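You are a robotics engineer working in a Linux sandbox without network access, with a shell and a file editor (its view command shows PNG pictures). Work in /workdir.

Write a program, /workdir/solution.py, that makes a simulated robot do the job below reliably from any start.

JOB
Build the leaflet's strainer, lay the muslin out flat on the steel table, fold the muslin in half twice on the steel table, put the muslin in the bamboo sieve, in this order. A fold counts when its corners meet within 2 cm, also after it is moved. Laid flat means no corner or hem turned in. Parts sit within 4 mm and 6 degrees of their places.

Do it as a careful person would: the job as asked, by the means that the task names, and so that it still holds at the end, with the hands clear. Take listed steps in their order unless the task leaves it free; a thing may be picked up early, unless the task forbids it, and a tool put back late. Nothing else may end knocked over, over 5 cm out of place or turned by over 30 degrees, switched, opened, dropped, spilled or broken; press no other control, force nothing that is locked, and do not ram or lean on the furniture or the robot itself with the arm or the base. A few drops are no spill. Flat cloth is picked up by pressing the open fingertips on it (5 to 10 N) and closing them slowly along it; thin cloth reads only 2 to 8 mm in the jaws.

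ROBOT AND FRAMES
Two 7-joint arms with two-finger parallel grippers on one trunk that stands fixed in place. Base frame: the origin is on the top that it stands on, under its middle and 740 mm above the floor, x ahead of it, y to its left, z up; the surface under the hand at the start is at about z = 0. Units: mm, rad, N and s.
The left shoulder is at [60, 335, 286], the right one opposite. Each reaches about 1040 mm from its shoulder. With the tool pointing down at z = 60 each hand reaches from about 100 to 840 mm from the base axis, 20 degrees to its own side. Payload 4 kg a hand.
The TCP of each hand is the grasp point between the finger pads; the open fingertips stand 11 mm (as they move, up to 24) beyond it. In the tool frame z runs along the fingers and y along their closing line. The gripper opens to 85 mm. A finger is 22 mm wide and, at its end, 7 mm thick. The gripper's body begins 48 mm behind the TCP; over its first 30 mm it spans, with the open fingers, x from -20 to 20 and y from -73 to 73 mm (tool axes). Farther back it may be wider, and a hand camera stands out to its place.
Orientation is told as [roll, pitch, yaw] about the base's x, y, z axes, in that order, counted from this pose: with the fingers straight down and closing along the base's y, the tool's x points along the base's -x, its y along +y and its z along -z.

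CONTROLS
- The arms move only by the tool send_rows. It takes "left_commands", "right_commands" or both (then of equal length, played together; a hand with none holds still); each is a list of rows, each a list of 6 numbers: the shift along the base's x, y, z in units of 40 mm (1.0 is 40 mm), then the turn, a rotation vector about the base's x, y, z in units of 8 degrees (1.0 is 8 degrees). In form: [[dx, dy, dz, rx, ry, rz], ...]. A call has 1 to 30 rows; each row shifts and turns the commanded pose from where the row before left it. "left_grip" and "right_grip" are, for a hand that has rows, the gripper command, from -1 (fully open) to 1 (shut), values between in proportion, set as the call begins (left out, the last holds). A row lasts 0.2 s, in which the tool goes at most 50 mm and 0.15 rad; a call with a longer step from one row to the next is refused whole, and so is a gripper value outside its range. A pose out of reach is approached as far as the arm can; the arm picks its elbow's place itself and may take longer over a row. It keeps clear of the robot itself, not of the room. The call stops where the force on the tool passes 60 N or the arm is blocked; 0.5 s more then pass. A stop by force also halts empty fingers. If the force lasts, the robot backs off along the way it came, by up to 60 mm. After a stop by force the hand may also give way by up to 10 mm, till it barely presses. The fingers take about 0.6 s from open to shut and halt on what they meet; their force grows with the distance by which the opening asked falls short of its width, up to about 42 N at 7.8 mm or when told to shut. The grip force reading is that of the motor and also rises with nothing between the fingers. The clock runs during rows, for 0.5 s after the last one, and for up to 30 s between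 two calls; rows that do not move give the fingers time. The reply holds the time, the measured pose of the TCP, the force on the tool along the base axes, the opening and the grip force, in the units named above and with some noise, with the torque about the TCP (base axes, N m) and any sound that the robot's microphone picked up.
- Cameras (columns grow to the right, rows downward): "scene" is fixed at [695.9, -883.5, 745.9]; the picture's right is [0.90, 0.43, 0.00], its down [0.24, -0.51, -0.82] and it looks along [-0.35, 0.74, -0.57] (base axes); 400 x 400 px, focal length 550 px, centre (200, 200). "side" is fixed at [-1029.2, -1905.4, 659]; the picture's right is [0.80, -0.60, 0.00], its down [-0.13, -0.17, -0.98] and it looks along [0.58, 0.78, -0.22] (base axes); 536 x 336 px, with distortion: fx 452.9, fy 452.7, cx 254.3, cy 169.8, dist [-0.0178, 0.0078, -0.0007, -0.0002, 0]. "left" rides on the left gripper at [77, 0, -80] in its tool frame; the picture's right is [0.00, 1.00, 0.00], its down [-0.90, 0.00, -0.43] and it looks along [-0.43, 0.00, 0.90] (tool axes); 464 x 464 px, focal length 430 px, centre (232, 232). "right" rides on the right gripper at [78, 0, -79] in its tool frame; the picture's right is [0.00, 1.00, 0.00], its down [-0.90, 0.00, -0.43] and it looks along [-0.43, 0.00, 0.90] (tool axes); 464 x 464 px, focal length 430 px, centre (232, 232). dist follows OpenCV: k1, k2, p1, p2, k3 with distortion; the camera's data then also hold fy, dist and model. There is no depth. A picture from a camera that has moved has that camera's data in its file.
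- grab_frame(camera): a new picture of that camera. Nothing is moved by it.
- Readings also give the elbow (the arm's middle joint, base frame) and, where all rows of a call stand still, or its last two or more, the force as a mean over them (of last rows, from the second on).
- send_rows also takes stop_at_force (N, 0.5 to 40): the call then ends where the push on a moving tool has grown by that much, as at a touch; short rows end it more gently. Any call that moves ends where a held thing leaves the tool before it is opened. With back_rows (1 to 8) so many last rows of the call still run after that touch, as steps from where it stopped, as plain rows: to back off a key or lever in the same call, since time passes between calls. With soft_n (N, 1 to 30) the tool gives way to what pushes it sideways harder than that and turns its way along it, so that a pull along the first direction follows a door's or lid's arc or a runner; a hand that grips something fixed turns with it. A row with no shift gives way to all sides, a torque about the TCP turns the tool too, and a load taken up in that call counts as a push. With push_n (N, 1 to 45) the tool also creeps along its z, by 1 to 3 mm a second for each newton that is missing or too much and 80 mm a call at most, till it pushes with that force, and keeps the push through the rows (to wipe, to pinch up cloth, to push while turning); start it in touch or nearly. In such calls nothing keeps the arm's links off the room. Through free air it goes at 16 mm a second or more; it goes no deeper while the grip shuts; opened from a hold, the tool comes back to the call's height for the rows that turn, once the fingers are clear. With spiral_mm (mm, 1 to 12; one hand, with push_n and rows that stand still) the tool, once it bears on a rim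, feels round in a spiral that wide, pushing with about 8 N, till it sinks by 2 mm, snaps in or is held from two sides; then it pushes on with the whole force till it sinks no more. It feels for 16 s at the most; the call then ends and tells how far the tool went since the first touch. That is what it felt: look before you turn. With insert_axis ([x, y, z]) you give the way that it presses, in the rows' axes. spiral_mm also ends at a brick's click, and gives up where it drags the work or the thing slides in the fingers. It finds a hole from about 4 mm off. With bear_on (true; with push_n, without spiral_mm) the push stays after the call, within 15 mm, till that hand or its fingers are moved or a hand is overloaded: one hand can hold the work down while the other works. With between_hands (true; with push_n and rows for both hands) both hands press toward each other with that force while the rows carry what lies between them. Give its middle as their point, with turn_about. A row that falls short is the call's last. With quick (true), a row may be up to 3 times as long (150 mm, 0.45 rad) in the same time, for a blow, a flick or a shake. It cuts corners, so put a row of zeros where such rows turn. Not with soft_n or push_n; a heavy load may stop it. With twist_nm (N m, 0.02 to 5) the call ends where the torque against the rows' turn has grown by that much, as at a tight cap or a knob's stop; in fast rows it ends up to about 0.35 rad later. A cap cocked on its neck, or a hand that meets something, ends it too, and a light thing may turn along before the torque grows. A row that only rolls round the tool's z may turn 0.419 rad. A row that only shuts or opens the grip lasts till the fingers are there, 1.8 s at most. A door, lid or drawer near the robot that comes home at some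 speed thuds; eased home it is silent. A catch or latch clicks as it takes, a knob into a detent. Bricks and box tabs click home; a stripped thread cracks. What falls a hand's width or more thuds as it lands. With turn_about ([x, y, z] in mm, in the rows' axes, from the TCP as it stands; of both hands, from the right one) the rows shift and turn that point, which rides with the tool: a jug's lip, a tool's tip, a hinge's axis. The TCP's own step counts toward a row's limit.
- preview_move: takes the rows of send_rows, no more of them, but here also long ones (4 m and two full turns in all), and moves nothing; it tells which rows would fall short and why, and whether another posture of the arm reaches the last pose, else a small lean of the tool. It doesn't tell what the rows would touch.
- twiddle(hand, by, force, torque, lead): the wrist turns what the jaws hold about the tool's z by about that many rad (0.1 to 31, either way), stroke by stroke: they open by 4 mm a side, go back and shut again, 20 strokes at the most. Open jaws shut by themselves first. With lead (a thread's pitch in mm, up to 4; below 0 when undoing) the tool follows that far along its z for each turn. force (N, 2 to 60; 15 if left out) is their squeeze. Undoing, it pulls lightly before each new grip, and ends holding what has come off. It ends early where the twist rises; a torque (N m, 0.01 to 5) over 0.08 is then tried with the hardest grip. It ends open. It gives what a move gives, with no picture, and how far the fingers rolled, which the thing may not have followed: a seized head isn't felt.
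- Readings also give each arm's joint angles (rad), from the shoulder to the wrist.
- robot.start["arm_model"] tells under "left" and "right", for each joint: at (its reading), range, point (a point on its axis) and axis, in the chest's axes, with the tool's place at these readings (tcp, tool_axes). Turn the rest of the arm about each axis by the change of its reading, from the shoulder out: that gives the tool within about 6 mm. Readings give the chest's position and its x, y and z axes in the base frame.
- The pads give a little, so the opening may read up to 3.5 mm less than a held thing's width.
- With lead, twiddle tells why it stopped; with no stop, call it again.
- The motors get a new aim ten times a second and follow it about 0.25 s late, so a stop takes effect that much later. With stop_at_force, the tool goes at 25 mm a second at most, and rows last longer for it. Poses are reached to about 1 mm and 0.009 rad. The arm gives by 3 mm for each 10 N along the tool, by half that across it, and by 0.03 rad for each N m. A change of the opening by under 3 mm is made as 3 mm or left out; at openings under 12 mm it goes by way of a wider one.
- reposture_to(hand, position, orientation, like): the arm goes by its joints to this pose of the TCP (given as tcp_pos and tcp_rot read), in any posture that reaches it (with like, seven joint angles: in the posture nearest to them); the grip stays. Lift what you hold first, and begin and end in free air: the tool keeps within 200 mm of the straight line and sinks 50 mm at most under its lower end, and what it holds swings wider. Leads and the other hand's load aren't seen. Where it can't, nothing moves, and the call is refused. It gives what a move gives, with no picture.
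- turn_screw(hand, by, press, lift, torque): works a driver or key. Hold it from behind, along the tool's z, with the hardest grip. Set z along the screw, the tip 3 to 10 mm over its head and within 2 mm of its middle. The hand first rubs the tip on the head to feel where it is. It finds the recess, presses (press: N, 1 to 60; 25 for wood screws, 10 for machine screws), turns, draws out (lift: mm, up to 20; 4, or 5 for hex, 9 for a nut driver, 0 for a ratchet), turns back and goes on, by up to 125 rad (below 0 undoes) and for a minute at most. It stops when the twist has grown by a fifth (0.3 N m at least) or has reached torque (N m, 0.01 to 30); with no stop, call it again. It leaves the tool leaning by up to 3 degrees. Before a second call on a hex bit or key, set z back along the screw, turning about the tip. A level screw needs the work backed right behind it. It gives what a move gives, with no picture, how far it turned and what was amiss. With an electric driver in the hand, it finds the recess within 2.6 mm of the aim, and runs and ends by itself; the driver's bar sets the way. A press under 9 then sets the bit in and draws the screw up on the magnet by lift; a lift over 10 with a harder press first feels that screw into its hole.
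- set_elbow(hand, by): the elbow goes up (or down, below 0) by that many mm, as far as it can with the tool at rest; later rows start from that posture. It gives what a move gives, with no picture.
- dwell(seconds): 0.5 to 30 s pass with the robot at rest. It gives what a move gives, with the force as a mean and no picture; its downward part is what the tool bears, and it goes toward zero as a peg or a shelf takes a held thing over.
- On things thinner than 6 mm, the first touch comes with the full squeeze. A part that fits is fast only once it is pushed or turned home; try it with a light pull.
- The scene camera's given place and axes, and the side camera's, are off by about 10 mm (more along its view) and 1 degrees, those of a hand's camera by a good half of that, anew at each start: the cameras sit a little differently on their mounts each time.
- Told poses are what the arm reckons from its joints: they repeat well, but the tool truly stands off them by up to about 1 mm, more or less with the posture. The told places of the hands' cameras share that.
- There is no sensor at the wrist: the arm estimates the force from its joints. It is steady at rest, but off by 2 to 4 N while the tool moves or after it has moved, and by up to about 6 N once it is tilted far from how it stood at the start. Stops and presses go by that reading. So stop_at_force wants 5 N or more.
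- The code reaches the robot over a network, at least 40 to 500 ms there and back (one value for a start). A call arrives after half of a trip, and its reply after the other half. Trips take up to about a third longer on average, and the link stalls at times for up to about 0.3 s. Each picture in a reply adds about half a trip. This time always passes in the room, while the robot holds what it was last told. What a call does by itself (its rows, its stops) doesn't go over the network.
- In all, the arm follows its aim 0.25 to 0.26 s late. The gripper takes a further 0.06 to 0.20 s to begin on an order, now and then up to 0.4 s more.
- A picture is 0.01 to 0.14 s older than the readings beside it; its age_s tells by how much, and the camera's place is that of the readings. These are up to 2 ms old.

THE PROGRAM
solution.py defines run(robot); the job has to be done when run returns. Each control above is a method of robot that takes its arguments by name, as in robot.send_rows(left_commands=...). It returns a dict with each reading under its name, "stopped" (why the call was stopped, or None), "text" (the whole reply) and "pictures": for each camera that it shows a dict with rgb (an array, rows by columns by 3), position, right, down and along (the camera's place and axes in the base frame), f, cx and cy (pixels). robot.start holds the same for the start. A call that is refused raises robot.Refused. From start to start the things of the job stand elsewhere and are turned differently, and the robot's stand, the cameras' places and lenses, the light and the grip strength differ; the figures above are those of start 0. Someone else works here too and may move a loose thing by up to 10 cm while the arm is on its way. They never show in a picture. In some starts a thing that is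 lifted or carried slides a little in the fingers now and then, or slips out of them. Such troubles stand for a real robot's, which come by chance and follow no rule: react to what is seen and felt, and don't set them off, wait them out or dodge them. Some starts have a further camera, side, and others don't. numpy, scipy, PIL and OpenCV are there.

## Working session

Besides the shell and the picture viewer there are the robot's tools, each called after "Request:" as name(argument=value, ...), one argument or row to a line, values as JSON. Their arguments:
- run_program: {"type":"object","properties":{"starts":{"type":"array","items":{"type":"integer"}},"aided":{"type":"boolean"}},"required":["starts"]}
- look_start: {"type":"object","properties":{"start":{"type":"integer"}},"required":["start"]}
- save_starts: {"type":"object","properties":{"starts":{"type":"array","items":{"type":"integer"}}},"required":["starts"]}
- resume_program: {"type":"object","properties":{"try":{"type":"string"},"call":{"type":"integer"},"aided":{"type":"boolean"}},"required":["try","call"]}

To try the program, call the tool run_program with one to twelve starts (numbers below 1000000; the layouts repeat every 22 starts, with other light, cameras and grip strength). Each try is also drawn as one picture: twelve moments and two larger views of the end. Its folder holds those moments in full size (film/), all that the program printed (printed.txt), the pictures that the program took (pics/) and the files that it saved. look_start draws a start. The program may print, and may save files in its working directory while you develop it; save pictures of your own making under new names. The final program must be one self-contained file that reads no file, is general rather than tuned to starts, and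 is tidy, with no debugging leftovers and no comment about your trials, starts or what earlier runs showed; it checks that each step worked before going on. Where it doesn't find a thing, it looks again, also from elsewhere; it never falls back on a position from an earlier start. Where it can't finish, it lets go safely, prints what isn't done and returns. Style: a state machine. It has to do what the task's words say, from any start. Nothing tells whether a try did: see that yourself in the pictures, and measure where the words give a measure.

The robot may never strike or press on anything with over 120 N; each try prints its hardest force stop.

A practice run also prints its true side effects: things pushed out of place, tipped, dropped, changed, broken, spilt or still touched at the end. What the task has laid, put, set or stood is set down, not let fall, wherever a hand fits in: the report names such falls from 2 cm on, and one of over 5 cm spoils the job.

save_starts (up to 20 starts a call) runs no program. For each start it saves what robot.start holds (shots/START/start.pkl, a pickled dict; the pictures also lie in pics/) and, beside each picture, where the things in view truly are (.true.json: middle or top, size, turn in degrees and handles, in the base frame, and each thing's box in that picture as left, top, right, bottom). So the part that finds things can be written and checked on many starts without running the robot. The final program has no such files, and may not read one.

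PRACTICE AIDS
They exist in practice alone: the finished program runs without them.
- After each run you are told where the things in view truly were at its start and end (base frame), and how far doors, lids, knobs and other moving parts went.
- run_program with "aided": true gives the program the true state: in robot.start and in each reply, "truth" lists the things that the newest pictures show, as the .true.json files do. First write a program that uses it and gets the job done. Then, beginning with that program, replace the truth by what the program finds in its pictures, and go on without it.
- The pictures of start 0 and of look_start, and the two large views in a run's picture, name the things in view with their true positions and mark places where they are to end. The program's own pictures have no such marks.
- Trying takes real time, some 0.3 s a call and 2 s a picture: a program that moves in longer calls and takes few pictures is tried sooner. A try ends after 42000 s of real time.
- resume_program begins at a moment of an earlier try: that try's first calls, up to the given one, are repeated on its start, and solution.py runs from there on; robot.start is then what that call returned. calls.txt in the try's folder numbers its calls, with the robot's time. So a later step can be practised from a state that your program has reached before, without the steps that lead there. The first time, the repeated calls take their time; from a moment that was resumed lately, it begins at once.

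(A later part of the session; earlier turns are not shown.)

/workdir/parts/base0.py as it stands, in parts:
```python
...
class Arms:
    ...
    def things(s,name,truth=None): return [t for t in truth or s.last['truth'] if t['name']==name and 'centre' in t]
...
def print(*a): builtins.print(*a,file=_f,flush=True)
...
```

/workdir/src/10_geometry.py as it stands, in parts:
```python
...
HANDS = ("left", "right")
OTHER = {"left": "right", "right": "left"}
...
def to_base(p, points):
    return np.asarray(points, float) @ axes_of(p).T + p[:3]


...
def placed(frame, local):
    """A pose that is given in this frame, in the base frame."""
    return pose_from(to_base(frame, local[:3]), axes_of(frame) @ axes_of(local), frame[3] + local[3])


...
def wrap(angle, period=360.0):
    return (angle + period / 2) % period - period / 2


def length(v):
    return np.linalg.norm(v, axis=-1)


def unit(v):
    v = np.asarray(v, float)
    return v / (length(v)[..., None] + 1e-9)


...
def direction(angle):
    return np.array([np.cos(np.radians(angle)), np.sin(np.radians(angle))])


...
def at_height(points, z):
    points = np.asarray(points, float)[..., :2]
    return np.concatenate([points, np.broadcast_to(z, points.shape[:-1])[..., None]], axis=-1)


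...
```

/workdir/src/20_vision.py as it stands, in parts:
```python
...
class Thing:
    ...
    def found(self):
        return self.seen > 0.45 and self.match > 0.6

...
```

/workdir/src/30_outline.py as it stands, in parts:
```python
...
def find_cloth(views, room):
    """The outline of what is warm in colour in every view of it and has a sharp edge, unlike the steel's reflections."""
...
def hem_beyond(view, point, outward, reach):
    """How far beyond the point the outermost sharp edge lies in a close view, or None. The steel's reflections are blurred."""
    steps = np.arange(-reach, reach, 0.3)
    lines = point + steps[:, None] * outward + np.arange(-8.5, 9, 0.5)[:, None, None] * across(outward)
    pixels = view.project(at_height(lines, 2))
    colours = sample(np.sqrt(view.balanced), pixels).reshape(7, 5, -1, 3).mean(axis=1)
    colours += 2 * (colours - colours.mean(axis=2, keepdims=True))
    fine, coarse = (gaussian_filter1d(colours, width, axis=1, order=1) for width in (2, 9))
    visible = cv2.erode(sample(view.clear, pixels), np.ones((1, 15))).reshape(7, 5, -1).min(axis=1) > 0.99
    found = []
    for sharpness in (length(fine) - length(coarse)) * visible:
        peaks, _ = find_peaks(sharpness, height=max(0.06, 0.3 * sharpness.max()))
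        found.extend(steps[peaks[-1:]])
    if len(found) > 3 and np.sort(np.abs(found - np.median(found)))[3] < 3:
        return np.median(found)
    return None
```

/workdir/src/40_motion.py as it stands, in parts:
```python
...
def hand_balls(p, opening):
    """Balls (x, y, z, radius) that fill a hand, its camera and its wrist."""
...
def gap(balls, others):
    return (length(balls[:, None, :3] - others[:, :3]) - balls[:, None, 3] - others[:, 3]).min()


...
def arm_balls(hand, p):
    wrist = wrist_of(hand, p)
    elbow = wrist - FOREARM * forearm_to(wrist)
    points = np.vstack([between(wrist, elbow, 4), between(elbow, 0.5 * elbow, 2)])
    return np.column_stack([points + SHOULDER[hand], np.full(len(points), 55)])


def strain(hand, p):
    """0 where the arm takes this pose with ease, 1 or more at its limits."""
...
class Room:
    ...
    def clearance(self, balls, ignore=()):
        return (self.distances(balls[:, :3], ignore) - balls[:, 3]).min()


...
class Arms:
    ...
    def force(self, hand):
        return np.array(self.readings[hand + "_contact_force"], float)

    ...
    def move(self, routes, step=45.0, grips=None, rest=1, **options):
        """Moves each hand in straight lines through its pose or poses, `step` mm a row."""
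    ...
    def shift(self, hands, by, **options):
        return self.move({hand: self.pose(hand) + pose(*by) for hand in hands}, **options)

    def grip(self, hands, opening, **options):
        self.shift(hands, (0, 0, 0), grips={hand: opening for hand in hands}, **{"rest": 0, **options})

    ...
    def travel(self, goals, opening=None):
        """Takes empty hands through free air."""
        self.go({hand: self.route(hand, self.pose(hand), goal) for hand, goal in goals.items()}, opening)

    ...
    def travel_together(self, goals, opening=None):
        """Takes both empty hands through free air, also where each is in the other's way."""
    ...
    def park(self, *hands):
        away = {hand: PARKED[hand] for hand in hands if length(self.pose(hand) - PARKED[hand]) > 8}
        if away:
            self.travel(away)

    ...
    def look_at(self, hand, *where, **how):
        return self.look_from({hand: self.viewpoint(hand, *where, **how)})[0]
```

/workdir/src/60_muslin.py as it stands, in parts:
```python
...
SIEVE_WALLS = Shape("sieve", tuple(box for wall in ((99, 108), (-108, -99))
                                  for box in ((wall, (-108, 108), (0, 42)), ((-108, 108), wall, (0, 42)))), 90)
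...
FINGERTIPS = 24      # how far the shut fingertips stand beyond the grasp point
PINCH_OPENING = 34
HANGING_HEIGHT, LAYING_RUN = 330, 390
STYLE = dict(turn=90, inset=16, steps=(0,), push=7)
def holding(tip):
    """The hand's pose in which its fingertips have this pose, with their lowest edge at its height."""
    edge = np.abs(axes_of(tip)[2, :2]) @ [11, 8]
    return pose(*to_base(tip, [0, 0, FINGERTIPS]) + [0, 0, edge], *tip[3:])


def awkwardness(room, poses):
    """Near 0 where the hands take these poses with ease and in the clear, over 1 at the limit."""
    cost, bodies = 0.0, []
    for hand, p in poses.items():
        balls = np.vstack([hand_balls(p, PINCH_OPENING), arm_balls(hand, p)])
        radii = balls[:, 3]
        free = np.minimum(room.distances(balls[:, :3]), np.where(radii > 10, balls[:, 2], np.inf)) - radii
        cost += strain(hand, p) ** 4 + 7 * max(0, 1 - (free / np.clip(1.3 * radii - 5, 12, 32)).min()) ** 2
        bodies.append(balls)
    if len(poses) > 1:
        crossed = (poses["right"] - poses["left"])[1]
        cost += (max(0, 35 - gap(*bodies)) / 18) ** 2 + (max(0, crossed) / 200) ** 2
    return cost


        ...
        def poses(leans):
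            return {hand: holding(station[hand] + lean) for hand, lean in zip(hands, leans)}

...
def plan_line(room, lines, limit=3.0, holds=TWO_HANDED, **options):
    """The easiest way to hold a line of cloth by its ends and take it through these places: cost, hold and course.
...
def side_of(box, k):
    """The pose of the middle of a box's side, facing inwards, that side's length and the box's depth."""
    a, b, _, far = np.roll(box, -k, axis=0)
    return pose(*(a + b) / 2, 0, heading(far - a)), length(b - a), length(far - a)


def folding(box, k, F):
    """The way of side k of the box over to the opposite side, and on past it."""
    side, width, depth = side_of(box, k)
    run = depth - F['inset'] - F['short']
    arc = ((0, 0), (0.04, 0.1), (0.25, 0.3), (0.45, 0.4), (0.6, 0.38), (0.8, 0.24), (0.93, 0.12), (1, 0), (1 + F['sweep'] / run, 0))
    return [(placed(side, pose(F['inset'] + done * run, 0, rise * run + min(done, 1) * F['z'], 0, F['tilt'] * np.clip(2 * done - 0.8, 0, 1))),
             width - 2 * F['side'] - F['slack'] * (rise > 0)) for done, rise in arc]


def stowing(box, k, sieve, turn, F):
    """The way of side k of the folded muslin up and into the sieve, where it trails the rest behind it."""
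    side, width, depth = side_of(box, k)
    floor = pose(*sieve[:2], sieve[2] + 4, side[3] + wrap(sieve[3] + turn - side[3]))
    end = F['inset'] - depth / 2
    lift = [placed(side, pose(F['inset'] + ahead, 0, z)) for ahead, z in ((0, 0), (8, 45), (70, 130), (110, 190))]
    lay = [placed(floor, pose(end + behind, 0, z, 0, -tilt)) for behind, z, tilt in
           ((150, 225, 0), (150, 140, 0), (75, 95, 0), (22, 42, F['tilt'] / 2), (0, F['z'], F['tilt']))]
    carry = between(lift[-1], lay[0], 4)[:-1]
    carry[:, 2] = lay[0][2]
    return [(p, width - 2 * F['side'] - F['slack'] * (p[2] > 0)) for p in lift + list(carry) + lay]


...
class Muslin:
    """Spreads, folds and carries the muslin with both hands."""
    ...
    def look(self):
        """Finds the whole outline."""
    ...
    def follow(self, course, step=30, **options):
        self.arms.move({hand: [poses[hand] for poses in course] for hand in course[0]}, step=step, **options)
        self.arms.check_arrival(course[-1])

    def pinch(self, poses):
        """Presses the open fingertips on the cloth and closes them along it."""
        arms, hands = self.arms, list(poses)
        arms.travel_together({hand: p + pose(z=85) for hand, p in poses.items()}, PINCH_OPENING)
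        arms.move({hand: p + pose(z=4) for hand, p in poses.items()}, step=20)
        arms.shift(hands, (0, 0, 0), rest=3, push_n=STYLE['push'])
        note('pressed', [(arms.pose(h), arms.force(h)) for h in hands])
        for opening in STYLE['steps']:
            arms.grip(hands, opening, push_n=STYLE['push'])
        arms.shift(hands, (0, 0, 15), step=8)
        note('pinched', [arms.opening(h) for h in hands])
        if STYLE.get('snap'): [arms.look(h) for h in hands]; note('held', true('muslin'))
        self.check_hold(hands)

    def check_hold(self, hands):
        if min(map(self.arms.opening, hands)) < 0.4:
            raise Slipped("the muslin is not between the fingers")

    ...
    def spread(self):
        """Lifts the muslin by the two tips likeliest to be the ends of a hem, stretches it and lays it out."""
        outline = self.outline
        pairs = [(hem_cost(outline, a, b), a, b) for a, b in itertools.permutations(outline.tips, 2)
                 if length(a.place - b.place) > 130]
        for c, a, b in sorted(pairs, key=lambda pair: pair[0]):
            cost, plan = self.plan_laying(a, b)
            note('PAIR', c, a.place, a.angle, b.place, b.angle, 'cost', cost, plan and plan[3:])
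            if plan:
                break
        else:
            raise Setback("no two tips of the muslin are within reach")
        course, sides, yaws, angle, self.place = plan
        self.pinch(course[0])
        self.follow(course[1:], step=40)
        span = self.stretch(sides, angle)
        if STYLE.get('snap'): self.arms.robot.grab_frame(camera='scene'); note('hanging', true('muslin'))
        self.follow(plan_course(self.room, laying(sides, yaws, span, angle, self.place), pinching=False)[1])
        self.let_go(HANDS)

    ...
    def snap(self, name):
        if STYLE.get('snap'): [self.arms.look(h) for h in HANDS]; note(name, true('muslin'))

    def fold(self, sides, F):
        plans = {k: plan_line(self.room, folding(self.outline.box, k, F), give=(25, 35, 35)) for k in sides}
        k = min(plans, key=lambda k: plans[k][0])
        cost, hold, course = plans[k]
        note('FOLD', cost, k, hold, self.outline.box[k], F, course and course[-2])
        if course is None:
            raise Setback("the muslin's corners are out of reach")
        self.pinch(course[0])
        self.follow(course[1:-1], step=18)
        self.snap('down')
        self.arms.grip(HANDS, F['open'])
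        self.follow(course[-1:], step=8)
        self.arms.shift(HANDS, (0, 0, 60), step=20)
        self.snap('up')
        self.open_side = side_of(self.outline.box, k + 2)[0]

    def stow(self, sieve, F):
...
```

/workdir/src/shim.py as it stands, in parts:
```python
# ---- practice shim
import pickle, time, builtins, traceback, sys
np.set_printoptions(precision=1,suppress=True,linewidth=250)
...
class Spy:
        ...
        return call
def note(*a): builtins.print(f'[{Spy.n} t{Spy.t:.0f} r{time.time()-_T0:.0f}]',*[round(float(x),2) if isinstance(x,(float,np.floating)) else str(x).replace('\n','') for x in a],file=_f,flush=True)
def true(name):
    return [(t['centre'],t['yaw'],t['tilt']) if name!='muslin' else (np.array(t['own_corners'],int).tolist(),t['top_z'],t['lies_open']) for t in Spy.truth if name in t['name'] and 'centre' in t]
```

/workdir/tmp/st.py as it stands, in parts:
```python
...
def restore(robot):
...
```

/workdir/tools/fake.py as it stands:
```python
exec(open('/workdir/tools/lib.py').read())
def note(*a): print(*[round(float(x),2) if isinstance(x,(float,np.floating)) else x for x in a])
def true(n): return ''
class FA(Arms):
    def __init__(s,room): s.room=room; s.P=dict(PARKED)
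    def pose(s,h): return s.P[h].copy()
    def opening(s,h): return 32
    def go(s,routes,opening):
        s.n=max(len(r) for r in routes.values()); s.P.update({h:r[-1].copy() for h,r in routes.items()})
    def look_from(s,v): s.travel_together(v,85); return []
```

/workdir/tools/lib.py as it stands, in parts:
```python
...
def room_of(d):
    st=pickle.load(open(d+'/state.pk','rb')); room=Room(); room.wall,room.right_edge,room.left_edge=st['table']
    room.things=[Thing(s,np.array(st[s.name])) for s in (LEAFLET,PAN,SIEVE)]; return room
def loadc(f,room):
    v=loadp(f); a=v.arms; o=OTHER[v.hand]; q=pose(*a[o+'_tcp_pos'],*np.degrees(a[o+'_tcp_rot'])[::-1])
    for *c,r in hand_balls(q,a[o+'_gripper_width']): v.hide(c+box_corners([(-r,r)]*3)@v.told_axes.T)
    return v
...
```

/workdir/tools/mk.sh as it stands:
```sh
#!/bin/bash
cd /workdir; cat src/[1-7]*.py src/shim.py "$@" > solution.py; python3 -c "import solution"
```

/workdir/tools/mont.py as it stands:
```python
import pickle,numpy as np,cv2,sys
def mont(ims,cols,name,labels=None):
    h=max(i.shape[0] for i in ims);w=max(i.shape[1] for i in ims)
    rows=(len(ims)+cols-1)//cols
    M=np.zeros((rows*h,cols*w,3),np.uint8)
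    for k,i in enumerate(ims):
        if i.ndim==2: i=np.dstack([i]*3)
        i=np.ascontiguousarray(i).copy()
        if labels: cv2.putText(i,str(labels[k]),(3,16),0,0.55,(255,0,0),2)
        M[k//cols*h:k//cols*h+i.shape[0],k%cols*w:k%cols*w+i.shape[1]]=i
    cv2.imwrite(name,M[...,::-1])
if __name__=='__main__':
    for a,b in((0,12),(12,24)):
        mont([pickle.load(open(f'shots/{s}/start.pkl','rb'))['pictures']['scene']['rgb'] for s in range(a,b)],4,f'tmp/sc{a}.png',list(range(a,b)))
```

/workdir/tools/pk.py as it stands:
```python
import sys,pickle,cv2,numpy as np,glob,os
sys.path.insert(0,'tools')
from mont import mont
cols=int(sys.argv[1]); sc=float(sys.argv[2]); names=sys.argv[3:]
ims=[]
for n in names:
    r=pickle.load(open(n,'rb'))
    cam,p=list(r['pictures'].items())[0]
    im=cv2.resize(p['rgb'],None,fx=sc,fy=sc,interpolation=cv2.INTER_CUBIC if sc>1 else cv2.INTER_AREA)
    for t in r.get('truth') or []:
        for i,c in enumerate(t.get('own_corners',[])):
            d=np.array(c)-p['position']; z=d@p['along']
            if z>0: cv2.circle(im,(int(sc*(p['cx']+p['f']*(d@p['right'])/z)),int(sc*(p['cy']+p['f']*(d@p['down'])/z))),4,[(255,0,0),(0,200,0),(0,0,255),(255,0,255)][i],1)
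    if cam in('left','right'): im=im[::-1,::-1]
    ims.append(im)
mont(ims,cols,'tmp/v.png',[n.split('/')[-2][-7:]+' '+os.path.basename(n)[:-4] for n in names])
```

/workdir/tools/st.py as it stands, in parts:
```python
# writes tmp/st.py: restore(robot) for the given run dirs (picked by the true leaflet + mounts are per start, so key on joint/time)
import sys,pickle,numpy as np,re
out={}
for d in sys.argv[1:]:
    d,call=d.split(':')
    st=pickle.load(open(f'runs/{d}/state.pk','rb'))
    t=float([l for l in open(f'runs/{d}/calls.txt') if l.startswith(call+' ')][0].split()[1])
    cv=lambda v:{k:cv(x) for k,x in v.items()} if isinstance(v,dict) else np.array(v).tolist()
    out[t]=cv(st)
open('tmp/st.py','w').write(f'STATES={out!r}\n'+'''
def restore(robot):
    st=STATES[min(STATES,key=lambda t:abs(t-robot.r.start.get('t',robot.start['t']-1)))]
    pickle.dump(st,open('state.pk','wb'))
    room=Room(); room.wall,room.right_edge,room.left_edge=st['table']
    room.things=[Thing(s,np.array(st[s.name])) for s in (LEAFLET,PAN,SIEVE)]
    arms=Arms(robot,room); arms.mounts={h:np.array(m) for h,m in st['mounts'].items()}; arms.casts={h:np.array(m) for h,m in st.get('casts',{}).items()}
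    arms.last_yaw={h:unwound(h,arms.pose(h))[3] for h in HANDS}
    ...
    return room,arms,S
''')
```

```bash
cd /workdir && sed -i 's/height=max(0.06, 0.3 \* sharpness.max())/height=max(0.15, 0.2 * sharpness.max())/' src/30_outline.py && python3 - <<'E'
s=open('src/60_muslin.py').read()
old=s[s.index("def folding"):s.index("def stowing")]
s=s.replace(old,'''def folding(box, k, F):
    """The way of side k of the box over to the opposite side, and on past it."""
    side, width, depth = side_of(box, k)
    run = depth - F['bite'] - F['short']
    arc = [(0, 0, 0)] + [(ahead * run, rise * run, tilt) for ahead, rise, tilt in ((0.04, 0.09, 0), (0.25, 0.29, 0), (0.48, F['arc'], 0.2), (0.7, 0.8 * F['arc'], 0.6))]
    arc += [(run - 30, 38 + F['z'], 1), (run, F['z'], 1), (run + F['sweep'], F['z'] + F['rise'], 1)]
    return [(placed(side, pose(F['bite'] - F['opening'] / 2 + ahead, 0, z, 0, -F['tilt'] * tilt)),
             width - 2 * F['side'] - F['slack'] * (z > 0)) for ahead, z, tilt in arc]


''')
old=s[s.index("    def pinch"):s.index("    def check_hold")]
s=s.replace(old,'''    def hover(self, poses, opening):
        self.arms.travel_together({hand: p + pose(z=85) for hand, p in poses.items()}, opening)

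    def pinch(self, poses):
        """Presses the open fingertips on the cloth and closes them along it."""
        arms, hands = self.arms, list(poses)
        arms.move({hand: p + pose(z=6) for hand, p in poses.items()}, step=20, rest=2)
        note('above', [(arms.pose(h)[2] - poses[h][2], arms.force(h)[2]) for h in hands])
        arms.shift(hands, (0, 0, 0), rest=5, push_n=STYLE['push'])
        note('pressed', [(arms.pose(h)[2] - poses[h][2], arms.force(h)[2]) for h in hands])
        arms.grip(hands, 0, push_n=STYLE['push'])
        note('pinched', [arms.opening(h) for h in hands])
        self.snap('held')
        self.check_hold(hands)

    def hems(self, poses, outward, reach):
        """How far beyond each hand's fingertips, if they had these poses, its camera sees the cloth end."""
        return {hand: hem_beyond(self.arms.look(hand), fingertips(p) + 12 * outward, outward, reach) for hand, p in poses.items()}

''')
s=s.replace('''def awkwardness''','''def fingertips(p):
    return to_base(p, [0, 0, -FINGERTIPS])[:2]


def awkwardness''')
old=s[s.index("        self.pinch(course[0])\n        self.follow(course[1:-1], step=18)"):s.index("        self.arms.shift(HANDS, (0, 0, 60), step=20)\n        self.snap('up')")]
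s=s.replace(old,'''        way = direction(side_of(self.outline.box, k)[0][3])
        self.hover(course[0], F['opening'])
        hems = self.hems(course[0], -way, 25); note('near hems', hems, true('muslin'))
        self.pinch({hand: p + pose(*way * (F['bite'] - F['opening'] / 2 - 12 - hems[hand])) for hand, p in course[0].items()})
        self.follow(course[1:-2], step=18)
        hems = self.hems(course[-2], way, 30); note('far hems', hems, true('muslin'))
        course = [{hand: p + pose(*way * (12 + hems[hand] - F['short'] if hems[hand] is not None else 0)) for hand, p in poses.items()} for poses in course]
        self.follow(course[-2:-1], step=10)
        self.snap('down')
        self.arms.grip(HANDS, F['open'])
        self.snap('open')
        self.follow(course[-1:], step=8)
''')
s=s.replace('''        self.pinch(course[0])
        self.follow(course[1:-4], step=25)''','''        way = direction(side_of(box, k)[0][3])
        self.hover(course[0], F['opening'])
        hems = self.hems(course[0], -way, 25); note('near hems', hems)
        self.pinch({hand: p + pose(*way * (F['inset'] - 12 - hems[hand])) for hand, p in course[0].items()})
        self.follow(course[1:-4], step=25)''')
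open('src/60_muslin.py','w').write(s)
s=open('src/shim.py').read()
s=s.replace("else str(x).replace('\\n','')","else re.sub(r'(\\.\\d\\d)\\d+',r'\\1',re.sub(r'np.float\\d+|array|\\n','',str(x)))").replace("import pickle,","import re, pickle,")
s=s.replace("t['top_z'],t['lies_open'])","t['top_z'],t['lies_open'],sorted(round(float(length(np.subtract(a,b)))) for a,b in itertools.combinations(t['own_corners'],2)))")
open('src/shim.py','w').write(s)
E
cat > tmp/t.py <<'E'
exec(open('/workdir/tools/fake.py').read())
print(placed(pose(pitch=25),pose(yaw=90)), to_base(pose(pitch=25),[0,0,100]))
d='runs/018_start14'; room=room_of(d); sv=room.things[2]; room.things[2]=Thing(SIEVE_WALLS,sv.pose)
V=[loadc(f'{d}/p02{i}.pkl',room) for i in (3,4)]; o=find_cloth(V,room)
F=dict(side=16,inset=12,z=12,tilt=10,slack=3,open=26,limit=4)
k=min(range(4),key=lambda k:abs(wrap(side_of(o.box,k)[0][3]-225)))
for turn in (180,270):
    c,hold,course=plan_line(room,stowing(o.box,k,sv.pose,turn,F),give=(25,35,35),limit=30); print(k,turn,c,hold)
    for w in course:
        B=[np.vstack([hand_balls(p,34),arm_balls(h,p)]) for h,p in w.items()]
        print('  ',round(awkwardness(room,w),2),*w.values(),*[round(strain(h,p),2) for h,p in w.items()],[round(room.clearance(b)) for b in B],round(gap(*B)))
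E
python3 tmp/t.py
```

```text
[ 0.  0.  0. 90.  0. 25.] [42.3  0.  90.6]
1 180 6.6460064778893955 (('right', 'left'), (90, 90))
   0.0 [520.9 107.8  25.  300.3  -6.    0. ] [450.5 228.4  25.9 300.3 -36.    0. ] 0.0 0.0 [28, 43] 36
   0.0 [512.4 101.6  69.7 300.3   0.    6. ] [447.6 222.5  71.9 300.3 -30.   -6. ] 0.0 0.0 [35, 66] 35
   0.0 [458.8  70.4 154.7 300.3   0.    6. ] [394.1 191.2 156.9 300.3 -30.   -6. ] 0.0 0.0 [55, 93] 35
   0.0 [424.3  50.2 214.7 300.3   0.    6. ] [359.5 171.1 216.9 300.3 -30.   -6. ] 0.0 0.18 [73, 101] 35
   0.0 [384.  -59.3 337.3 292.9   0.    6. ] [335.3  68.9 339.5 292.9 -30.   -6. ] 0.0 0.01 [97, 101] 35
   0.0 [ 343.3 -167.8  337.3  285.4    0.     6. ] [311.6 -34.4 339.5 285.4 -30.   -6. ] 0.0 0.22 [101, 101] 35
   0.01 [ 304.8 -275.   336.6  278.     0.     0. ] [ 290.6 -138.8  339.9  278.   -30.   -12. ] 0.16 0.23 [100, 93] 34
   0.02 [ 266.3 -384.2  338.3  270.6    6.    -6. ] [ 264.9 -244.7  339.5  270.6  -30.    -6. ] 0.16 0.39 [100, 82] 42
   0.02 [ 266.3 -384.2  253.3  270.6    6.    -6. ] [ 264.9 -244.7  254.5  270.6  -30.    -6. ] 0.16 0.39 [101, 76] 42
   0.0 [ 341.3 -383.4  208.3  270.6    6.    -6. ] [ 339.9 -243.9  209.5  270.6  -30.    -6. ] 0.0 0.15 [72, 61] 42
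   0.0 [ 396.4 -382.8  155.7  270.6    6.   -11. ] [ 394.9 -243.5  156.8  270.6  -30.   -11. ] 0.0 0.0 [22, 23] 41
   2.47 [ 406.1 -382.7  126.6  222.6   18.     8. ] [ 399.4 -245.   126.3  282.6  -36.    26. ] 0.19 1.06 [8, 9] 73
1 270 11.341894249164435 (('right', 'left'), (270, 270))
   0.0 [518.5 112.   26.2 120.3  18.    0. ] [449.5 230.1  25.2 120.3  42.    0. ] 0.0 0.09 [30, 52] 37
   0.01 [512.  107.2  70.8 120.3  12.    0. ] [443.4 224.8  70.2 120.3  42.    0. ] 0.0 0.28 [32, 55] 42
   0.01 [459.7  73.8 155.  120.3   6.    0. ] [392.1 192.5 155.9 114.3  36.    0. ] 0.0 0.33 [42, 93] 38
   0.0 [425.2  53.6 215.  120.3   6.    0. ] [359.9 173.3 216.5 114.3  36.    6. ] 0.0 0.13 [61, 100] 37
   0.03 [423.8 -61.5 337.6 135.4   6.    0. ] [329.6  37.  339.  129.4  36.    6. ] 0.0 0.4 [90, 99] 37
   0.0 [ 419.4 -173.8  337.6  150.4    6.     0. ] [ 302.8 -103.1  339.   144.4   36.     6. ] 0.0 0.0 [99, 87] 37
   0.0 [ 411.4 -284.   337.6  165.5    6.     0. ] [ 282.2 -243.7  339.   147.5   36.     6. ] 0.0 0.0 [101, 32] 35
   0.06 [ 401.6 -390.7  337.3  186.6    0.     6. ] [ 269.2 -382.5  339.   132.6   36.     6. ] 0.0 0.0 [101, 35] 31
   0.0 [ 401.9 -393.2  251.6  186.6    0.     0. ] [ 269.8 -381.6  254.4  138.6   36.    12. ] 0.0 0.0 [99, 42] 35
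   0.0 [ 401.1 -318.2  206.6  186.6    0.     0. ] [ 267.7 -307.5  209.4  144.6   36.    12. ] 0.0 0.0 [73, 37] 37
   0.0 [ 402.8 -262.9  155.2  186.6   -6.     5. ] [ 266.5 -257.6  156.8  156.6   30.    11. ] 0.0 0.0 [24, 23] 36
   3.11 [ 393.6 -255.9  126.2  228.6   36.    -8. ] [ 272.8 -237.5  126.1  102.6   18.    -2. ] 0.55 0.0 [12, 5] 21
```

```bash
cd /workdir && sed -i "s/0, z, 0, -F\['tilt'\] \* tilt/0, z, 0, F['tilt'] * tilt/; s/^PINCH_OPENING = 34/PINCH_OPENING = 24/" src/60_muslin.py && cat > tmp/r.py <<'E'
def run(robot):
  try:
    room,arms,S=restore(Spy(robot)); STYLE['snap']=1
    sieve=room.things[2]; room.things[2]=Thing(SIEVE_WALLS,sieve.pose)
    M=Muslin(arms,room); M.place=np.array([356,46.])
    M.look()
    M.fold((1,3),dict(side=16,bite=19,opening=24,short=19,z=10,tilt=25,sweep=30,rise=0,arc=0.37,open=20,slack=2)); M.look()
    M.stow(sieve,dict(side=16,inset=9,opening=26,z=10,tilt=0,slack=3,open=22,limit=7))
    arms.park('left'); arms.look_at('right',at_height(sieve.pose,90),370,[270],[0]); note(true('muslin'),true('sieve')); arms.park(*HANDS)
  except Exception as e: note(traceback.format_exc()); print('EXC',e)
E
tools/mk.sh tmp/st.py tmp/r.py
```

```text
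(no output)
```

Request:
resume_program(
  try="016_start14",
  call=188,
  aided=true,
)

```text
start 14: the program ran to its end; ended at 497 s after 51 calls; force stops 0; side effects: none; picture: runs/019_start14/film.png
truly, at the start (base frame, mm): sieve batten middle [436.0, 286.0, 13.0], turned -112.0 degrees; sieve batten middle [594.0, 298.0, 13.0], turned 58.0 degrees; bamboo sieve middle [229.0, 214.0, 21.0], turned -89.0 degrees; muslin middle [296.0, -33.0, 15.0], its own corners [[411.0, -34.0, 1.0], [353.0, 38.0, 2.0], [229.0, -60.0, 5.0], [232.0, -128.0, 1.0]], 23% lying open; steel table top [320.0, -4.0, 0.0], turned 90.0 degrees; bamboo sieve top [229.0, 214.0, 4.0], turned 91.0 degrees; strainer leaflet middle [590.0, -178.0, 133.0], turned -91.0 degrees; blue syrup pan middle [340.0, -320.0, 38.0], turned 0.0 degrees; light switch rocker middle [735.0, 200.0, 453.0], turned to 7.0 degrees (shut -7.0, open 7.0)
truly, at the end (base frame, mm): sieve batten middle [340.0, -375.0, 79.0], turned -180.0 degrees; sieve batten middle [341.0, -265.0, 79.0], turned 0.0 degrees; bamboo sieve middle [339.0, -319.0, 104.0], turned -90.0 degrees; muslin middle [344.0, -309.0, 94.0], its own corners [[306.0, -280.0, 98.0], [302.0, -248.0, 88.0], [419.0, -397.0, 96.0], [419.0, -395.0, 101.0]], 25% lying open; steel table top [320.0, -4.0, 0.0], turned 90.0 degrees; bamboo sieve top [339.0, -319.0, 87.0], turned -180.0 degrees; blue syrup pan middle [340.0, -320.0, 38.0], turned 0.0 degrees; strainer leaflet middle [590.0, -178.0, 133.0], turned -91.0 degrees; light switch rocker middle [735.0, 200.0, 453.0], turned to 7.0 degrees (shut -7.0, open 7.0)
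truly, parts that move: light switch rocker turns from -7 (shut) to 7 (open) degrees: 7 at the start, 7 to 7 on the way, 7 at the end
```

```bash
cd /workdir && d=$(ls -d runs/* | tail -1); grep -v Traceback $d/log.txt | cut -c1-230; python3 tools/pk.py 7 0.5 $(ls $d/p*.pkl | tail -n +3)
```

```text
[2 t418 r8]    ! reposture_to []
[4 t418 r9] LOOK 2 48482 [321.3 158.2] [355.8  46.8] [([[298, -117, 4], [513, 107, 4], [517, 108, 16], [305, -113, 12]], 16.0, 0.5, [11, 13, 303, 306, 310, 314])]
[4 t418 r11] FOLD 1.26 3 (('left', 'right'), (90, 90)) [185.8 -13.6] {'side': 16, 'bite': 19, 'opening': 24, 'short': 19, 'z': 10, 'tilt': 25, 'sweep': 30, 'rise': 0, 'arc': 0.37, 'open': 20, 'slack': 2} {'left': ([406.8, 194.7,  
[7 t424 r16] near hems {'left': (-9.09), 'right': (-11.79)} [([[298, -117, 4], [513, 107, 4], [517, 108, 16], [305, -113, 12]], 16.0, 0.5, [11, 13, 303, 306, 310, 314])]
[8 t427 r19] above [((6.10), (0.9)), ((6.38), (2.6))]
[9 t429 r25] pressed [((1.00), (2.6)), ((1.28), (4.7))]
[10 t430 r31] pinched [1.6, 1.6]
[12 t430 r33] held [([[292, -115, 3], [504, 102, 5], [512, 89, 13], [307, -112, 0]], 18.0, 0.49, [16, 17, 287, 291, 300, 303])]
[15 t436 r63] far hems {'left': None, 'right': (6.60)} [([[332, 50, 18], [504, 102, 5], [512, 89, 13], [481, 65, 47]], 57.0, 0.27, [17, 52, 61, 153, 180, 184])]
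[18 t438 r82] down [([[357, 64, 13], [514, 111, 2], [523, 96, 10], [504, 86, 12]], 28.0, 0.26, [19, 22, 29, 149, 164, 169])]
[21 t440 r91] open [([[360, 63, 12], [514, 112, 2], [523, 98, 10], [495, 88, 16]], 28.0, 0.26, [18, 30, 34, 137, 162, 167])]
[25 t443 r101] up [([[362, 66, 11], [514, 112, 3], [524, 98, 10], [512, 99, 18]], 31.0, 0.26, [14, 19, 20, 154, 159, 165])]
[28 t447 r104] LOOK 2 24918 [161.8 160.5] [413.9  97.9] [([[362, 66, 11], [514, 112, 3], [524, 98, 10], [512, 99, 18]], 31.0, 0.26, [14, 19, 20, 154, 159, 165])]
[28 t447 r112] STOW [(2.53), (2.35), (2.02), (3.82)] (('right', 'left'), (90, 90)) {'right': ([ 402.7, -385.1,  124.6,  264.6,   12. ,   18. ]), 'left': ([ 404.1, -243.2,  124.5,  282.6,  -30. ,    6. ])}
[31 t461 r121] near hems {'right': (-7.59), 'left': (-1.89)}
[32 t463 r124] above [((6.60), (-0.4)), ((6.00), (0.8))]
[33 t464 r132] pressed [((1.80), (6.8)), ((0.90), (4.3))]
[34 t466 r142] pinched [1.9, 1.9]
[36 t466 r144] held [([[371, 77, 11], [512, 115, 2], [523, 95, 3], [514, 99, 13]], 29.0, 0.24, [14, 20, 23, 145, 146, 153])]
[39 t474 r190] hanging [([[205, -276, 233], [301, -239, 173], [263, -399, 310], [261, -393, 319]], 333.0, 0.1, [11, 119, 156, 156, 214, 216])]
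[42 t479 r219] down [([[305, -278, 99], [302, -248, 88], [409, -398, 102], [406, -393, 111]], 128.0, 0.24, [11, 32, 154, 159, 180, 185])]
[46 t483 r229] up [([[306, -280, 98], [302, -248, 88], [419, -397, 96], [419, -395, 101]], 121.0, 0.25, [5, 34, 161, 163, 188, 190])]
[48 t492 r234]    ! reposture_to []
[50 t494 r236] [([[306, -280, 98], [302, -248, 88], [419, -397, 96], [419, -395, 101]], 121.0, 0.25, [5, 34, 161, 163, 188, 190])] [([340.0, -375.0, 79.0], -180.0, 0), ([341.0, -265.0, 79.0], 0.0, 0), ([339.0, -319.0, 104.0], -90.
```

View /workdir/tmp/v.png

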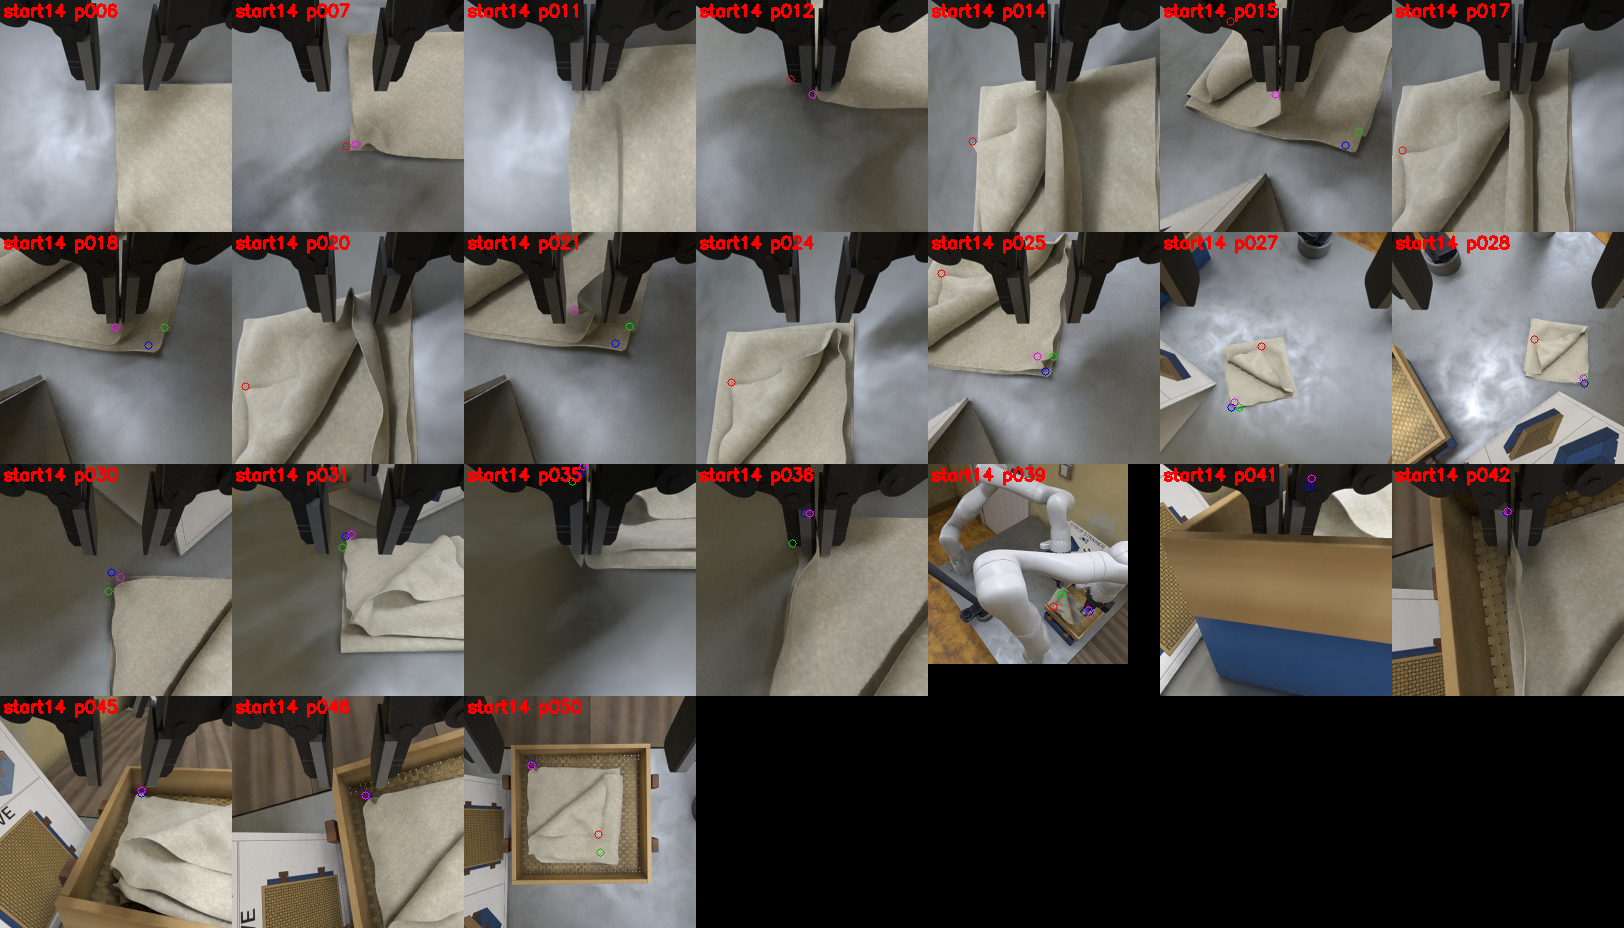

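```bash
cd /workdir && cat > tmp/r.py <<'E'
def run(robot):
  try:
    room,arms,S=restore(Spy(robot)); arms.park(*HANDS)
    def C(h): arms.robot.grab_frame(camera=h); return np.array([t['own_corners'] for t in Spy.truth if t['name']=='muslin'][0])
    for i,(op,inset,roll,mode) in enumerate(VARS):
        h,ks,way,yaw=[('right',[0,3],45,135),('left',[1,2],225,135)][i%2]
        if h=='left': yaw=315
        u=direction(way); lat=direction(135)
        arms.park(OTHER[h]); c=C('scene')[ks]; e=c[:,:2].mean(0)
        p=holding(pose(*e+inset*u+18*lat,0,yaw,0,0)); 
        p=holding(placed(pose(*e+inset*u+18*lat,0,way,-roll),pose(yaw=yaw-way)))
        arms.travel({h:p+pose(z=85)},op); arms.move({h:p+pose(z=8)},step=20,rest=2); f0=arms.force(h)[2]
        rel=lambda c:[[round((q[:2]-fingertips(p))@u),round((q[:2]-fingertips(p))@lat),round(q[2])] for q in c]
        st=lambda:(round(arms.pose(h)[2]-p[2],1),round(arms.force(h)[2]-f0,1))
        log=['f0',f0]
        arms.shift([h],(0,0,0),rest=5,push_n=8,**({'bear_on':True} if mode=='bear' else {})); log+=[st()]
        if mode=='pos':
            arms.shift([h],(0,0,-2),rest=2); log+=[st()]; arms.grip([h],0)
        else: arms.grip([h],0,push_n=8)
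        log+=[st(),arms.opening(h)]
        arms.shift([h],(*u*12,45),step=12); c1=C(h)[ks]
        arms.move({h:p+pose(z=4)},step=12); arms.grip([h],op); arms.shift([h],(0,0,60)); c2=C(h)[ks]
        note('VAR',h,op,inset,roll,mode,log,'before',rel(c),'lifted',rel(c1),'after',rel(c2))
  except Exception as e: note(traceback.format_exc()); print('EXC',e)
VARS=[(36,32,0,'bear'),(36,32,0,'push'),(36,12,6,'pos'),(36,12,6,'bear'),(26,26,0,'pos'),(26,8,6,'pos'),(26,8,6,'bear'),(26,26,0,'bear')]
E
tools/mk.sh tmp/st.py tmp/r.py
```

```text
(no output)
```

Request:
resume_program(
  try="016_start14",
  call=188,
  aided=true,
)

```text
start 14: the program ran to its end; ended at 590 s after 101 calls; force stops 0; side effects: none; picture: runs/020_start14/film.png
truly, at the start (base frame, mm): sieve batten middle [436.0, 286.0, 13.0], turned -112.0 degrees; sieve batten middle [594.0, 298.0, 13.0], turned 58.0 degrees; bamboo sieve middle [229.0, 214.0, 21.0], turned -89.0 degrees; muslin middle [296.0, -33.0, 15.0], its own corners [[411.0, -34.0, 1.0], [353.0, 38.0, 2.0], [229.0, -60.0, 5.0], [232.0, -128.0, 1.0]], 23% lying open; steel table top [320.0, -4.0, 0.0], turned 90.0 degrees; bamboo sieve top [229.0, 214.0, 4.0], turned 91.0 degrees; strainer leaflet middle [590.0, -178.0, 133.0], turned -91.0 degrees; blue syrup pan middle [340.0, -320.0, 38.0], turned 0.0 degrees; light switch rocker middle [735.0, 200.0, 453.0], turned to 7.0 degrees (shut -7.0, open 7.0)
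truly, at the end (base frame, mm): sieve batten middle [340.0, -375.0, 79.0], turned -180.0 degrees; sieve batten middle [341.0, -265.0, 79.0], turned 0.0 degrees; bamboo sieve middle [339.0, -319.0, 104.0], turned -90.0 degrees; muslin middle [386.0, 30.0, 3.0], its own corners [[325.0, -123.0, 1.0], [541.0, 89.0, 1.0], [546.0, 80.0, 4.0], [337.0, -119.0, 18.0]], 50% lying open; steel table top [320.0, -4.0, 0.0], turned 90.0 degrees; bamboo sieve top [339.0, -319.0, 87.0], turned -180.0 degrees; strainer leaflet middle [590.0, -178.0, 133.0], turned -91.0 degrees; blue syrup pan middle [340.0, -320.0, 38.0], turned 0.0 degrees
truly, parts that move: light switch rocker turns from -7 (shut) to 7 (open) degrees: 7 at the start, 7 to 7 on the way, 7 at the end
```

```bash
cd /workdir && d=$(ls -d runs/* | tail -1); cat $d/log.txt | cut -c1-330; python3 tools/pk.py 8 0.44 $(ls $d/p*.pkl | awk 'NR%3!=1')
```

```text
[2 t418 r6]    ! reposture_to []
[13 t433 r46] VAR right 36 32 0 bear ['f0', (1.8), ((1.5), (1.2)), ((2.3), (6.7)), 2.7] before [[-36, -17, 4], [-28, -19, 12]] lifted [[3, -18, 22], [-1, -13, 54]] after [[-43, -13, 7], [-30, -17, 15]]
[25 t454 r82] VAR left 36 32 0 push ['f0', (1.3), ((0.5), (7.1)), ((1.7), (6.5)), 2.4] before [[-33, -10, 4], [-31, -26, 11]] lifted [[0, -6, 22], [0, -29, 31]] after [[-37, -10, 3], [-33, -32, 3]]
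[38 t478 r140] VAR right 36 12 6 pos ['f0', (0.6), ((0.3), (8.6)), ((0.1), (11.5)), ((0.3), (10.6)), 2.4] before [[-18, -17, 11], [-6, -19, 16]] lifted [[12, -17, 41], [11, -10, 67]] after [[-19, -19, 4], [-20, -21, 22]]
[50 t500 r176] VAR left 36 12 6 bear ['f0', (0.5), ((-0.0), (7.8)), ((0.6), (6.5)), 1.9] before [[-14, -7, 4], [-10, -29, 4]] lifted [[12, -5, 50], [4, -21, 46]] after [[-15, -8, 9], [-28, -25, 1]]
[63 t520 r212] VAR right 26 26 0 pos ['f0', (0.8), ((1.3), (8.7)), ((1.3), (11.0)), ((1.8), (12.1)), 1.9] before [[-30, -15, 4], [-22, -21, 21]] lifted [[0, -15, 22], [-3, -12, 52]] after [[-38, -14, 1], [-28, -17, 16]]
[76 t543 r250] VAR left 26 8 6 pos ['f0', (-0.3), ((0.6), (8.2)), ((0.3), (11.3)), ((0.3), (9.5)), 2.4] before [[-4, -7, 11], [-12, -29, 2]] lifted [[12, -5, 50], [6, -31, 45]] after [[-13, -9, 12], [-21, -30, 4]]
[88 t563 r279] VAR right 26 8 6 bear ['f0', (1.0), ((1.6), (6.0)), ((0.6), (6.8)), 1.6] before [[-14, -17, 2], [-2, -19, 17]] lifted [[-12, -15, 3], [24, -22, 55]] after [[-11, -17, 1], [-1, -22, 17]]
[90 t574 r284]    ! reposture_to []
[101 t590 r312] VAR left 26 26 0 bear ['f0', (-0.4), ((1.3), (7.7)), ((1.6), (8.3)), 1.6] before [[-22, -7, 12], [-30, -29, 4]] lifted [[-28, -15, 4], [-3, -32, 27]] after [[-37, -19, 1], [-34, -29, 4]]
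```

View /workdir/tmp/v.png

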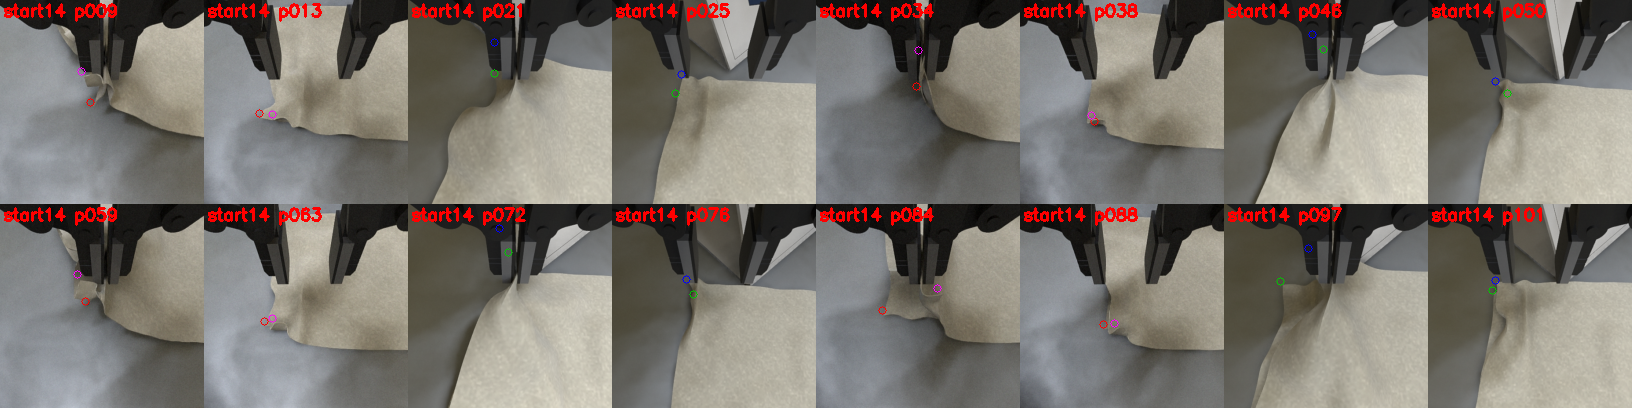

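```bash
cd /workdir && python3 - <<'E'
s=open('src/60_muslin.py').read()
old=s[s.index("        return {hand: hem_beyond("):s.index("    def check_hold")]
s=s.replace(old,'''        found = {}
        for hand, p in poses.items():
            view, inward = self.arms.look(hand), unit(fingertips(poses[OTHER[hand]]) - fingertips(p))
            beyond = (hem_beyond(view, fingertips(p) + expected * outward + aside * inward, outward, reach) for aside in (0, 15, 30, 45))
            found[hand] = next((distance for distance in beyond if distance is not None), None)
        return found

''').replace("def hems(self, poses, outward, reach)","def hems(self, poses, outward, expected, reach)")
s=s.replace("hems = self.hems(course[0], -way, 25); note('near hems', hems, true('muslin'))","hems = self.hems(course[0], -way, F['bite'] - F['opening'] / 2, 20); note('near hems', hems)")
s=s.replace("pose(*way * (F['bite'] - F['opening'] / 2 - 12 - hems[hand]))","pose(*-way * hems[hand])")
s=s.replace("self.hems(course[-2], way, 30)","self.hems(course[-2], way, F['short'], 25)").replace("(12 + hems[hand] - F['short'] if hems[hand] is not None else 0)","(hems[hand] or 0)")
s=s.replace("self.hems(course[0], -way, 25); note('near hems', hems)","self.hems(course[0], -way, F['inset'], 20); note('near hems', hems)").replace("pose(*way * (F['inset'] - 12 - hems[hand]))","pose(*-way * hems[hand])")
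old=s[s.index("        note('above'"):s.index("        note('pinched'")]
s=s.replace(old,'''        arms.shift(hands, (0, 0, 0), rest=7, push_n=STYLE['push'])
        note('pressed', [(arms.pose(h)[2] - poses[h][2], arms.force(h)[2]) for h in hands])
        arms.grip(hands, 0, push_n=STYLE['push'])
        note('closed', [(arms.pose(h)[2] - poses[h][2], arms.force(h)[2]) for h in hands])
''').replace("push=7","push=9")
s=s.replace("        self.snap('open')\n","")
open('src/60_muslin.py','w').write(s)
E
cat > tmp/r.py <<'E'
def run(robot):
  try:
    room,arms,S=restore(Spy(robot)); STYLE['snap']=1
    sieve=room.things[2]; room.things[2]=Thing(SIEVE_WALLS,sieve.pose)
    M=Muslin(arms,room); M.place=np.array([356,46.])
    M.look()
    M.fold((1,3),dict(side=16,bite=46,opening=36,short=48,z=8,tilt=25,sweep=65,rise=-3,arc=0.37,open=30,slack=2)); M.look()
    M.stow(sieve,dict(side=18,inset=34,opening=40,z=8,tilt=0,slack=3,open=36,limit=7))
    arms.park('left'); arms.look_at('right',at_height(sieve.pose,90),370,[270],[0]); note(true('muslin')); arms.park(*HANDS)
  except Exception as e: note(traceback.format_exc()); print('EXC',e)
E
tools/mk.sh tmp/st.py tmp/r.py
```

```text
(no output)
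```

Request:
resume_program(
  try="016_start14",
  call=188,
  aided=true,
)

```text
start 14: the program ran to its end; ended at 431 s after 7 calls; force stops 0; side effects: none; picture: runs/021_start14/film.png
truly, at the start (base frame, mm): sieve batten middle [436.0, 286.0, 13.0], turned -112.0 degrees; sieve batten middle [594.0, 298.0, 13.0], turned 58.0 degrees; bamboo sieve middle [229.0, 214.0, 21.0], turned -89.0 degrees; muslin middle [296.0, -33.0, 15.0], its own corners [[411.0, -34.0, 1.0], [353.0, 38.0, 2.0], [229.0, -60.0, 5.0], [232.0, -128.0, 1.0]], 23% lying open; steel table top [320.0, -4.0, 0.0], turned 90.0 degrees; bamboo sieve top [229.0, 214.0, 4.0], turned 91.0 degrees; strainer leaflet middle [590.0, -178.0, 133.0], turned -91.0 degrees; blue syrup pan middle [340.0, -320.0, 38.0], turned 0.0 degrees; light switch rocker middle [735.0, 200.0, 453.0], turned to 7.0 degrees (shut -7.0, open 7.0)
truly, at the end (base frame, mm): sieve batten middle [340.0, -375.0, 79.0], turned -180.0 degrees; sieve batten middle [341.0, -265.0, 79.0], turned 0.0 degrees; bamboo sieve middle [339.0, -319.0, 104.0], turned -90.0 degrees; muslin middle [357.0, 46.0, 2.0], its own corners [[298.0, -117.0, 4.0], [513.0, 107.0, 4.0], [517.0, 108.0, 16.0], [305.0, -113.0, 12.0]], 50% lying open; steel table top [320.0, -4.0, 0.0], turned 90.0 degrees; bamboo sieve top [339.0, -319.0, 87.0], turned -180.0 degrees; strainer leaflet middle [590.0, -178.0, 133.0], turned -91.0 degrees; blue syrup pan middle [340.0, -320.0, 38.0], turned 0.0 degrees; light switch rocker middle [735.0, 200.0, 453.0], turned to 7.0 degrees (shut -7.0, open 7.0)
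truly, parts that move: light switch rocker turns from -7 (shut) to 7 (open) degrees: 7 at the start, 7 to 7 on the way, 7 at the end
EXC no clear way for the right hand
```

```bash
cd /workdir && d=$(ls -d runs/* | tail -1); tail -n +4 $d/log.txt | cut -c1-190; python3 tools/pk.py 7 0.5 $(ls $d/p*.pkl | tail -n +5)
```

```text
[7 t431 r19] Traceback (most recent call last):  File "solution.py", line 1437, in run    M.fold((1,3),dict(side=16,bite=46,opening=36,short=48,z=8,tilt=25,sweep=65,rise=-3,arc=0.37,open=30,Traceback (most recent call last):
  File "/workdir/tools/pk.py", line 16, in <module>
    mont(ims,cols,'tmp/v.png',[n.split('/')[-2][-7:]+' '+os.path.basename(n)[:-4] for n in names])
    ~~~~^^^^^^^^^^^^^^^^^^^^^^^^^^^^^^^^^^^^^^^^^^^^^^^^^^^^^^^^^^^^^^^^^^^^^^^^^^^^^^^^^^^^^^^^^^
  File "/workdir/tools/mont.py", line 3, in mont
    h=max(i.shape[0] for i in ims);w=max(i.shape[1] for i in ims)
ValueError: max() iterable argument is empty
```

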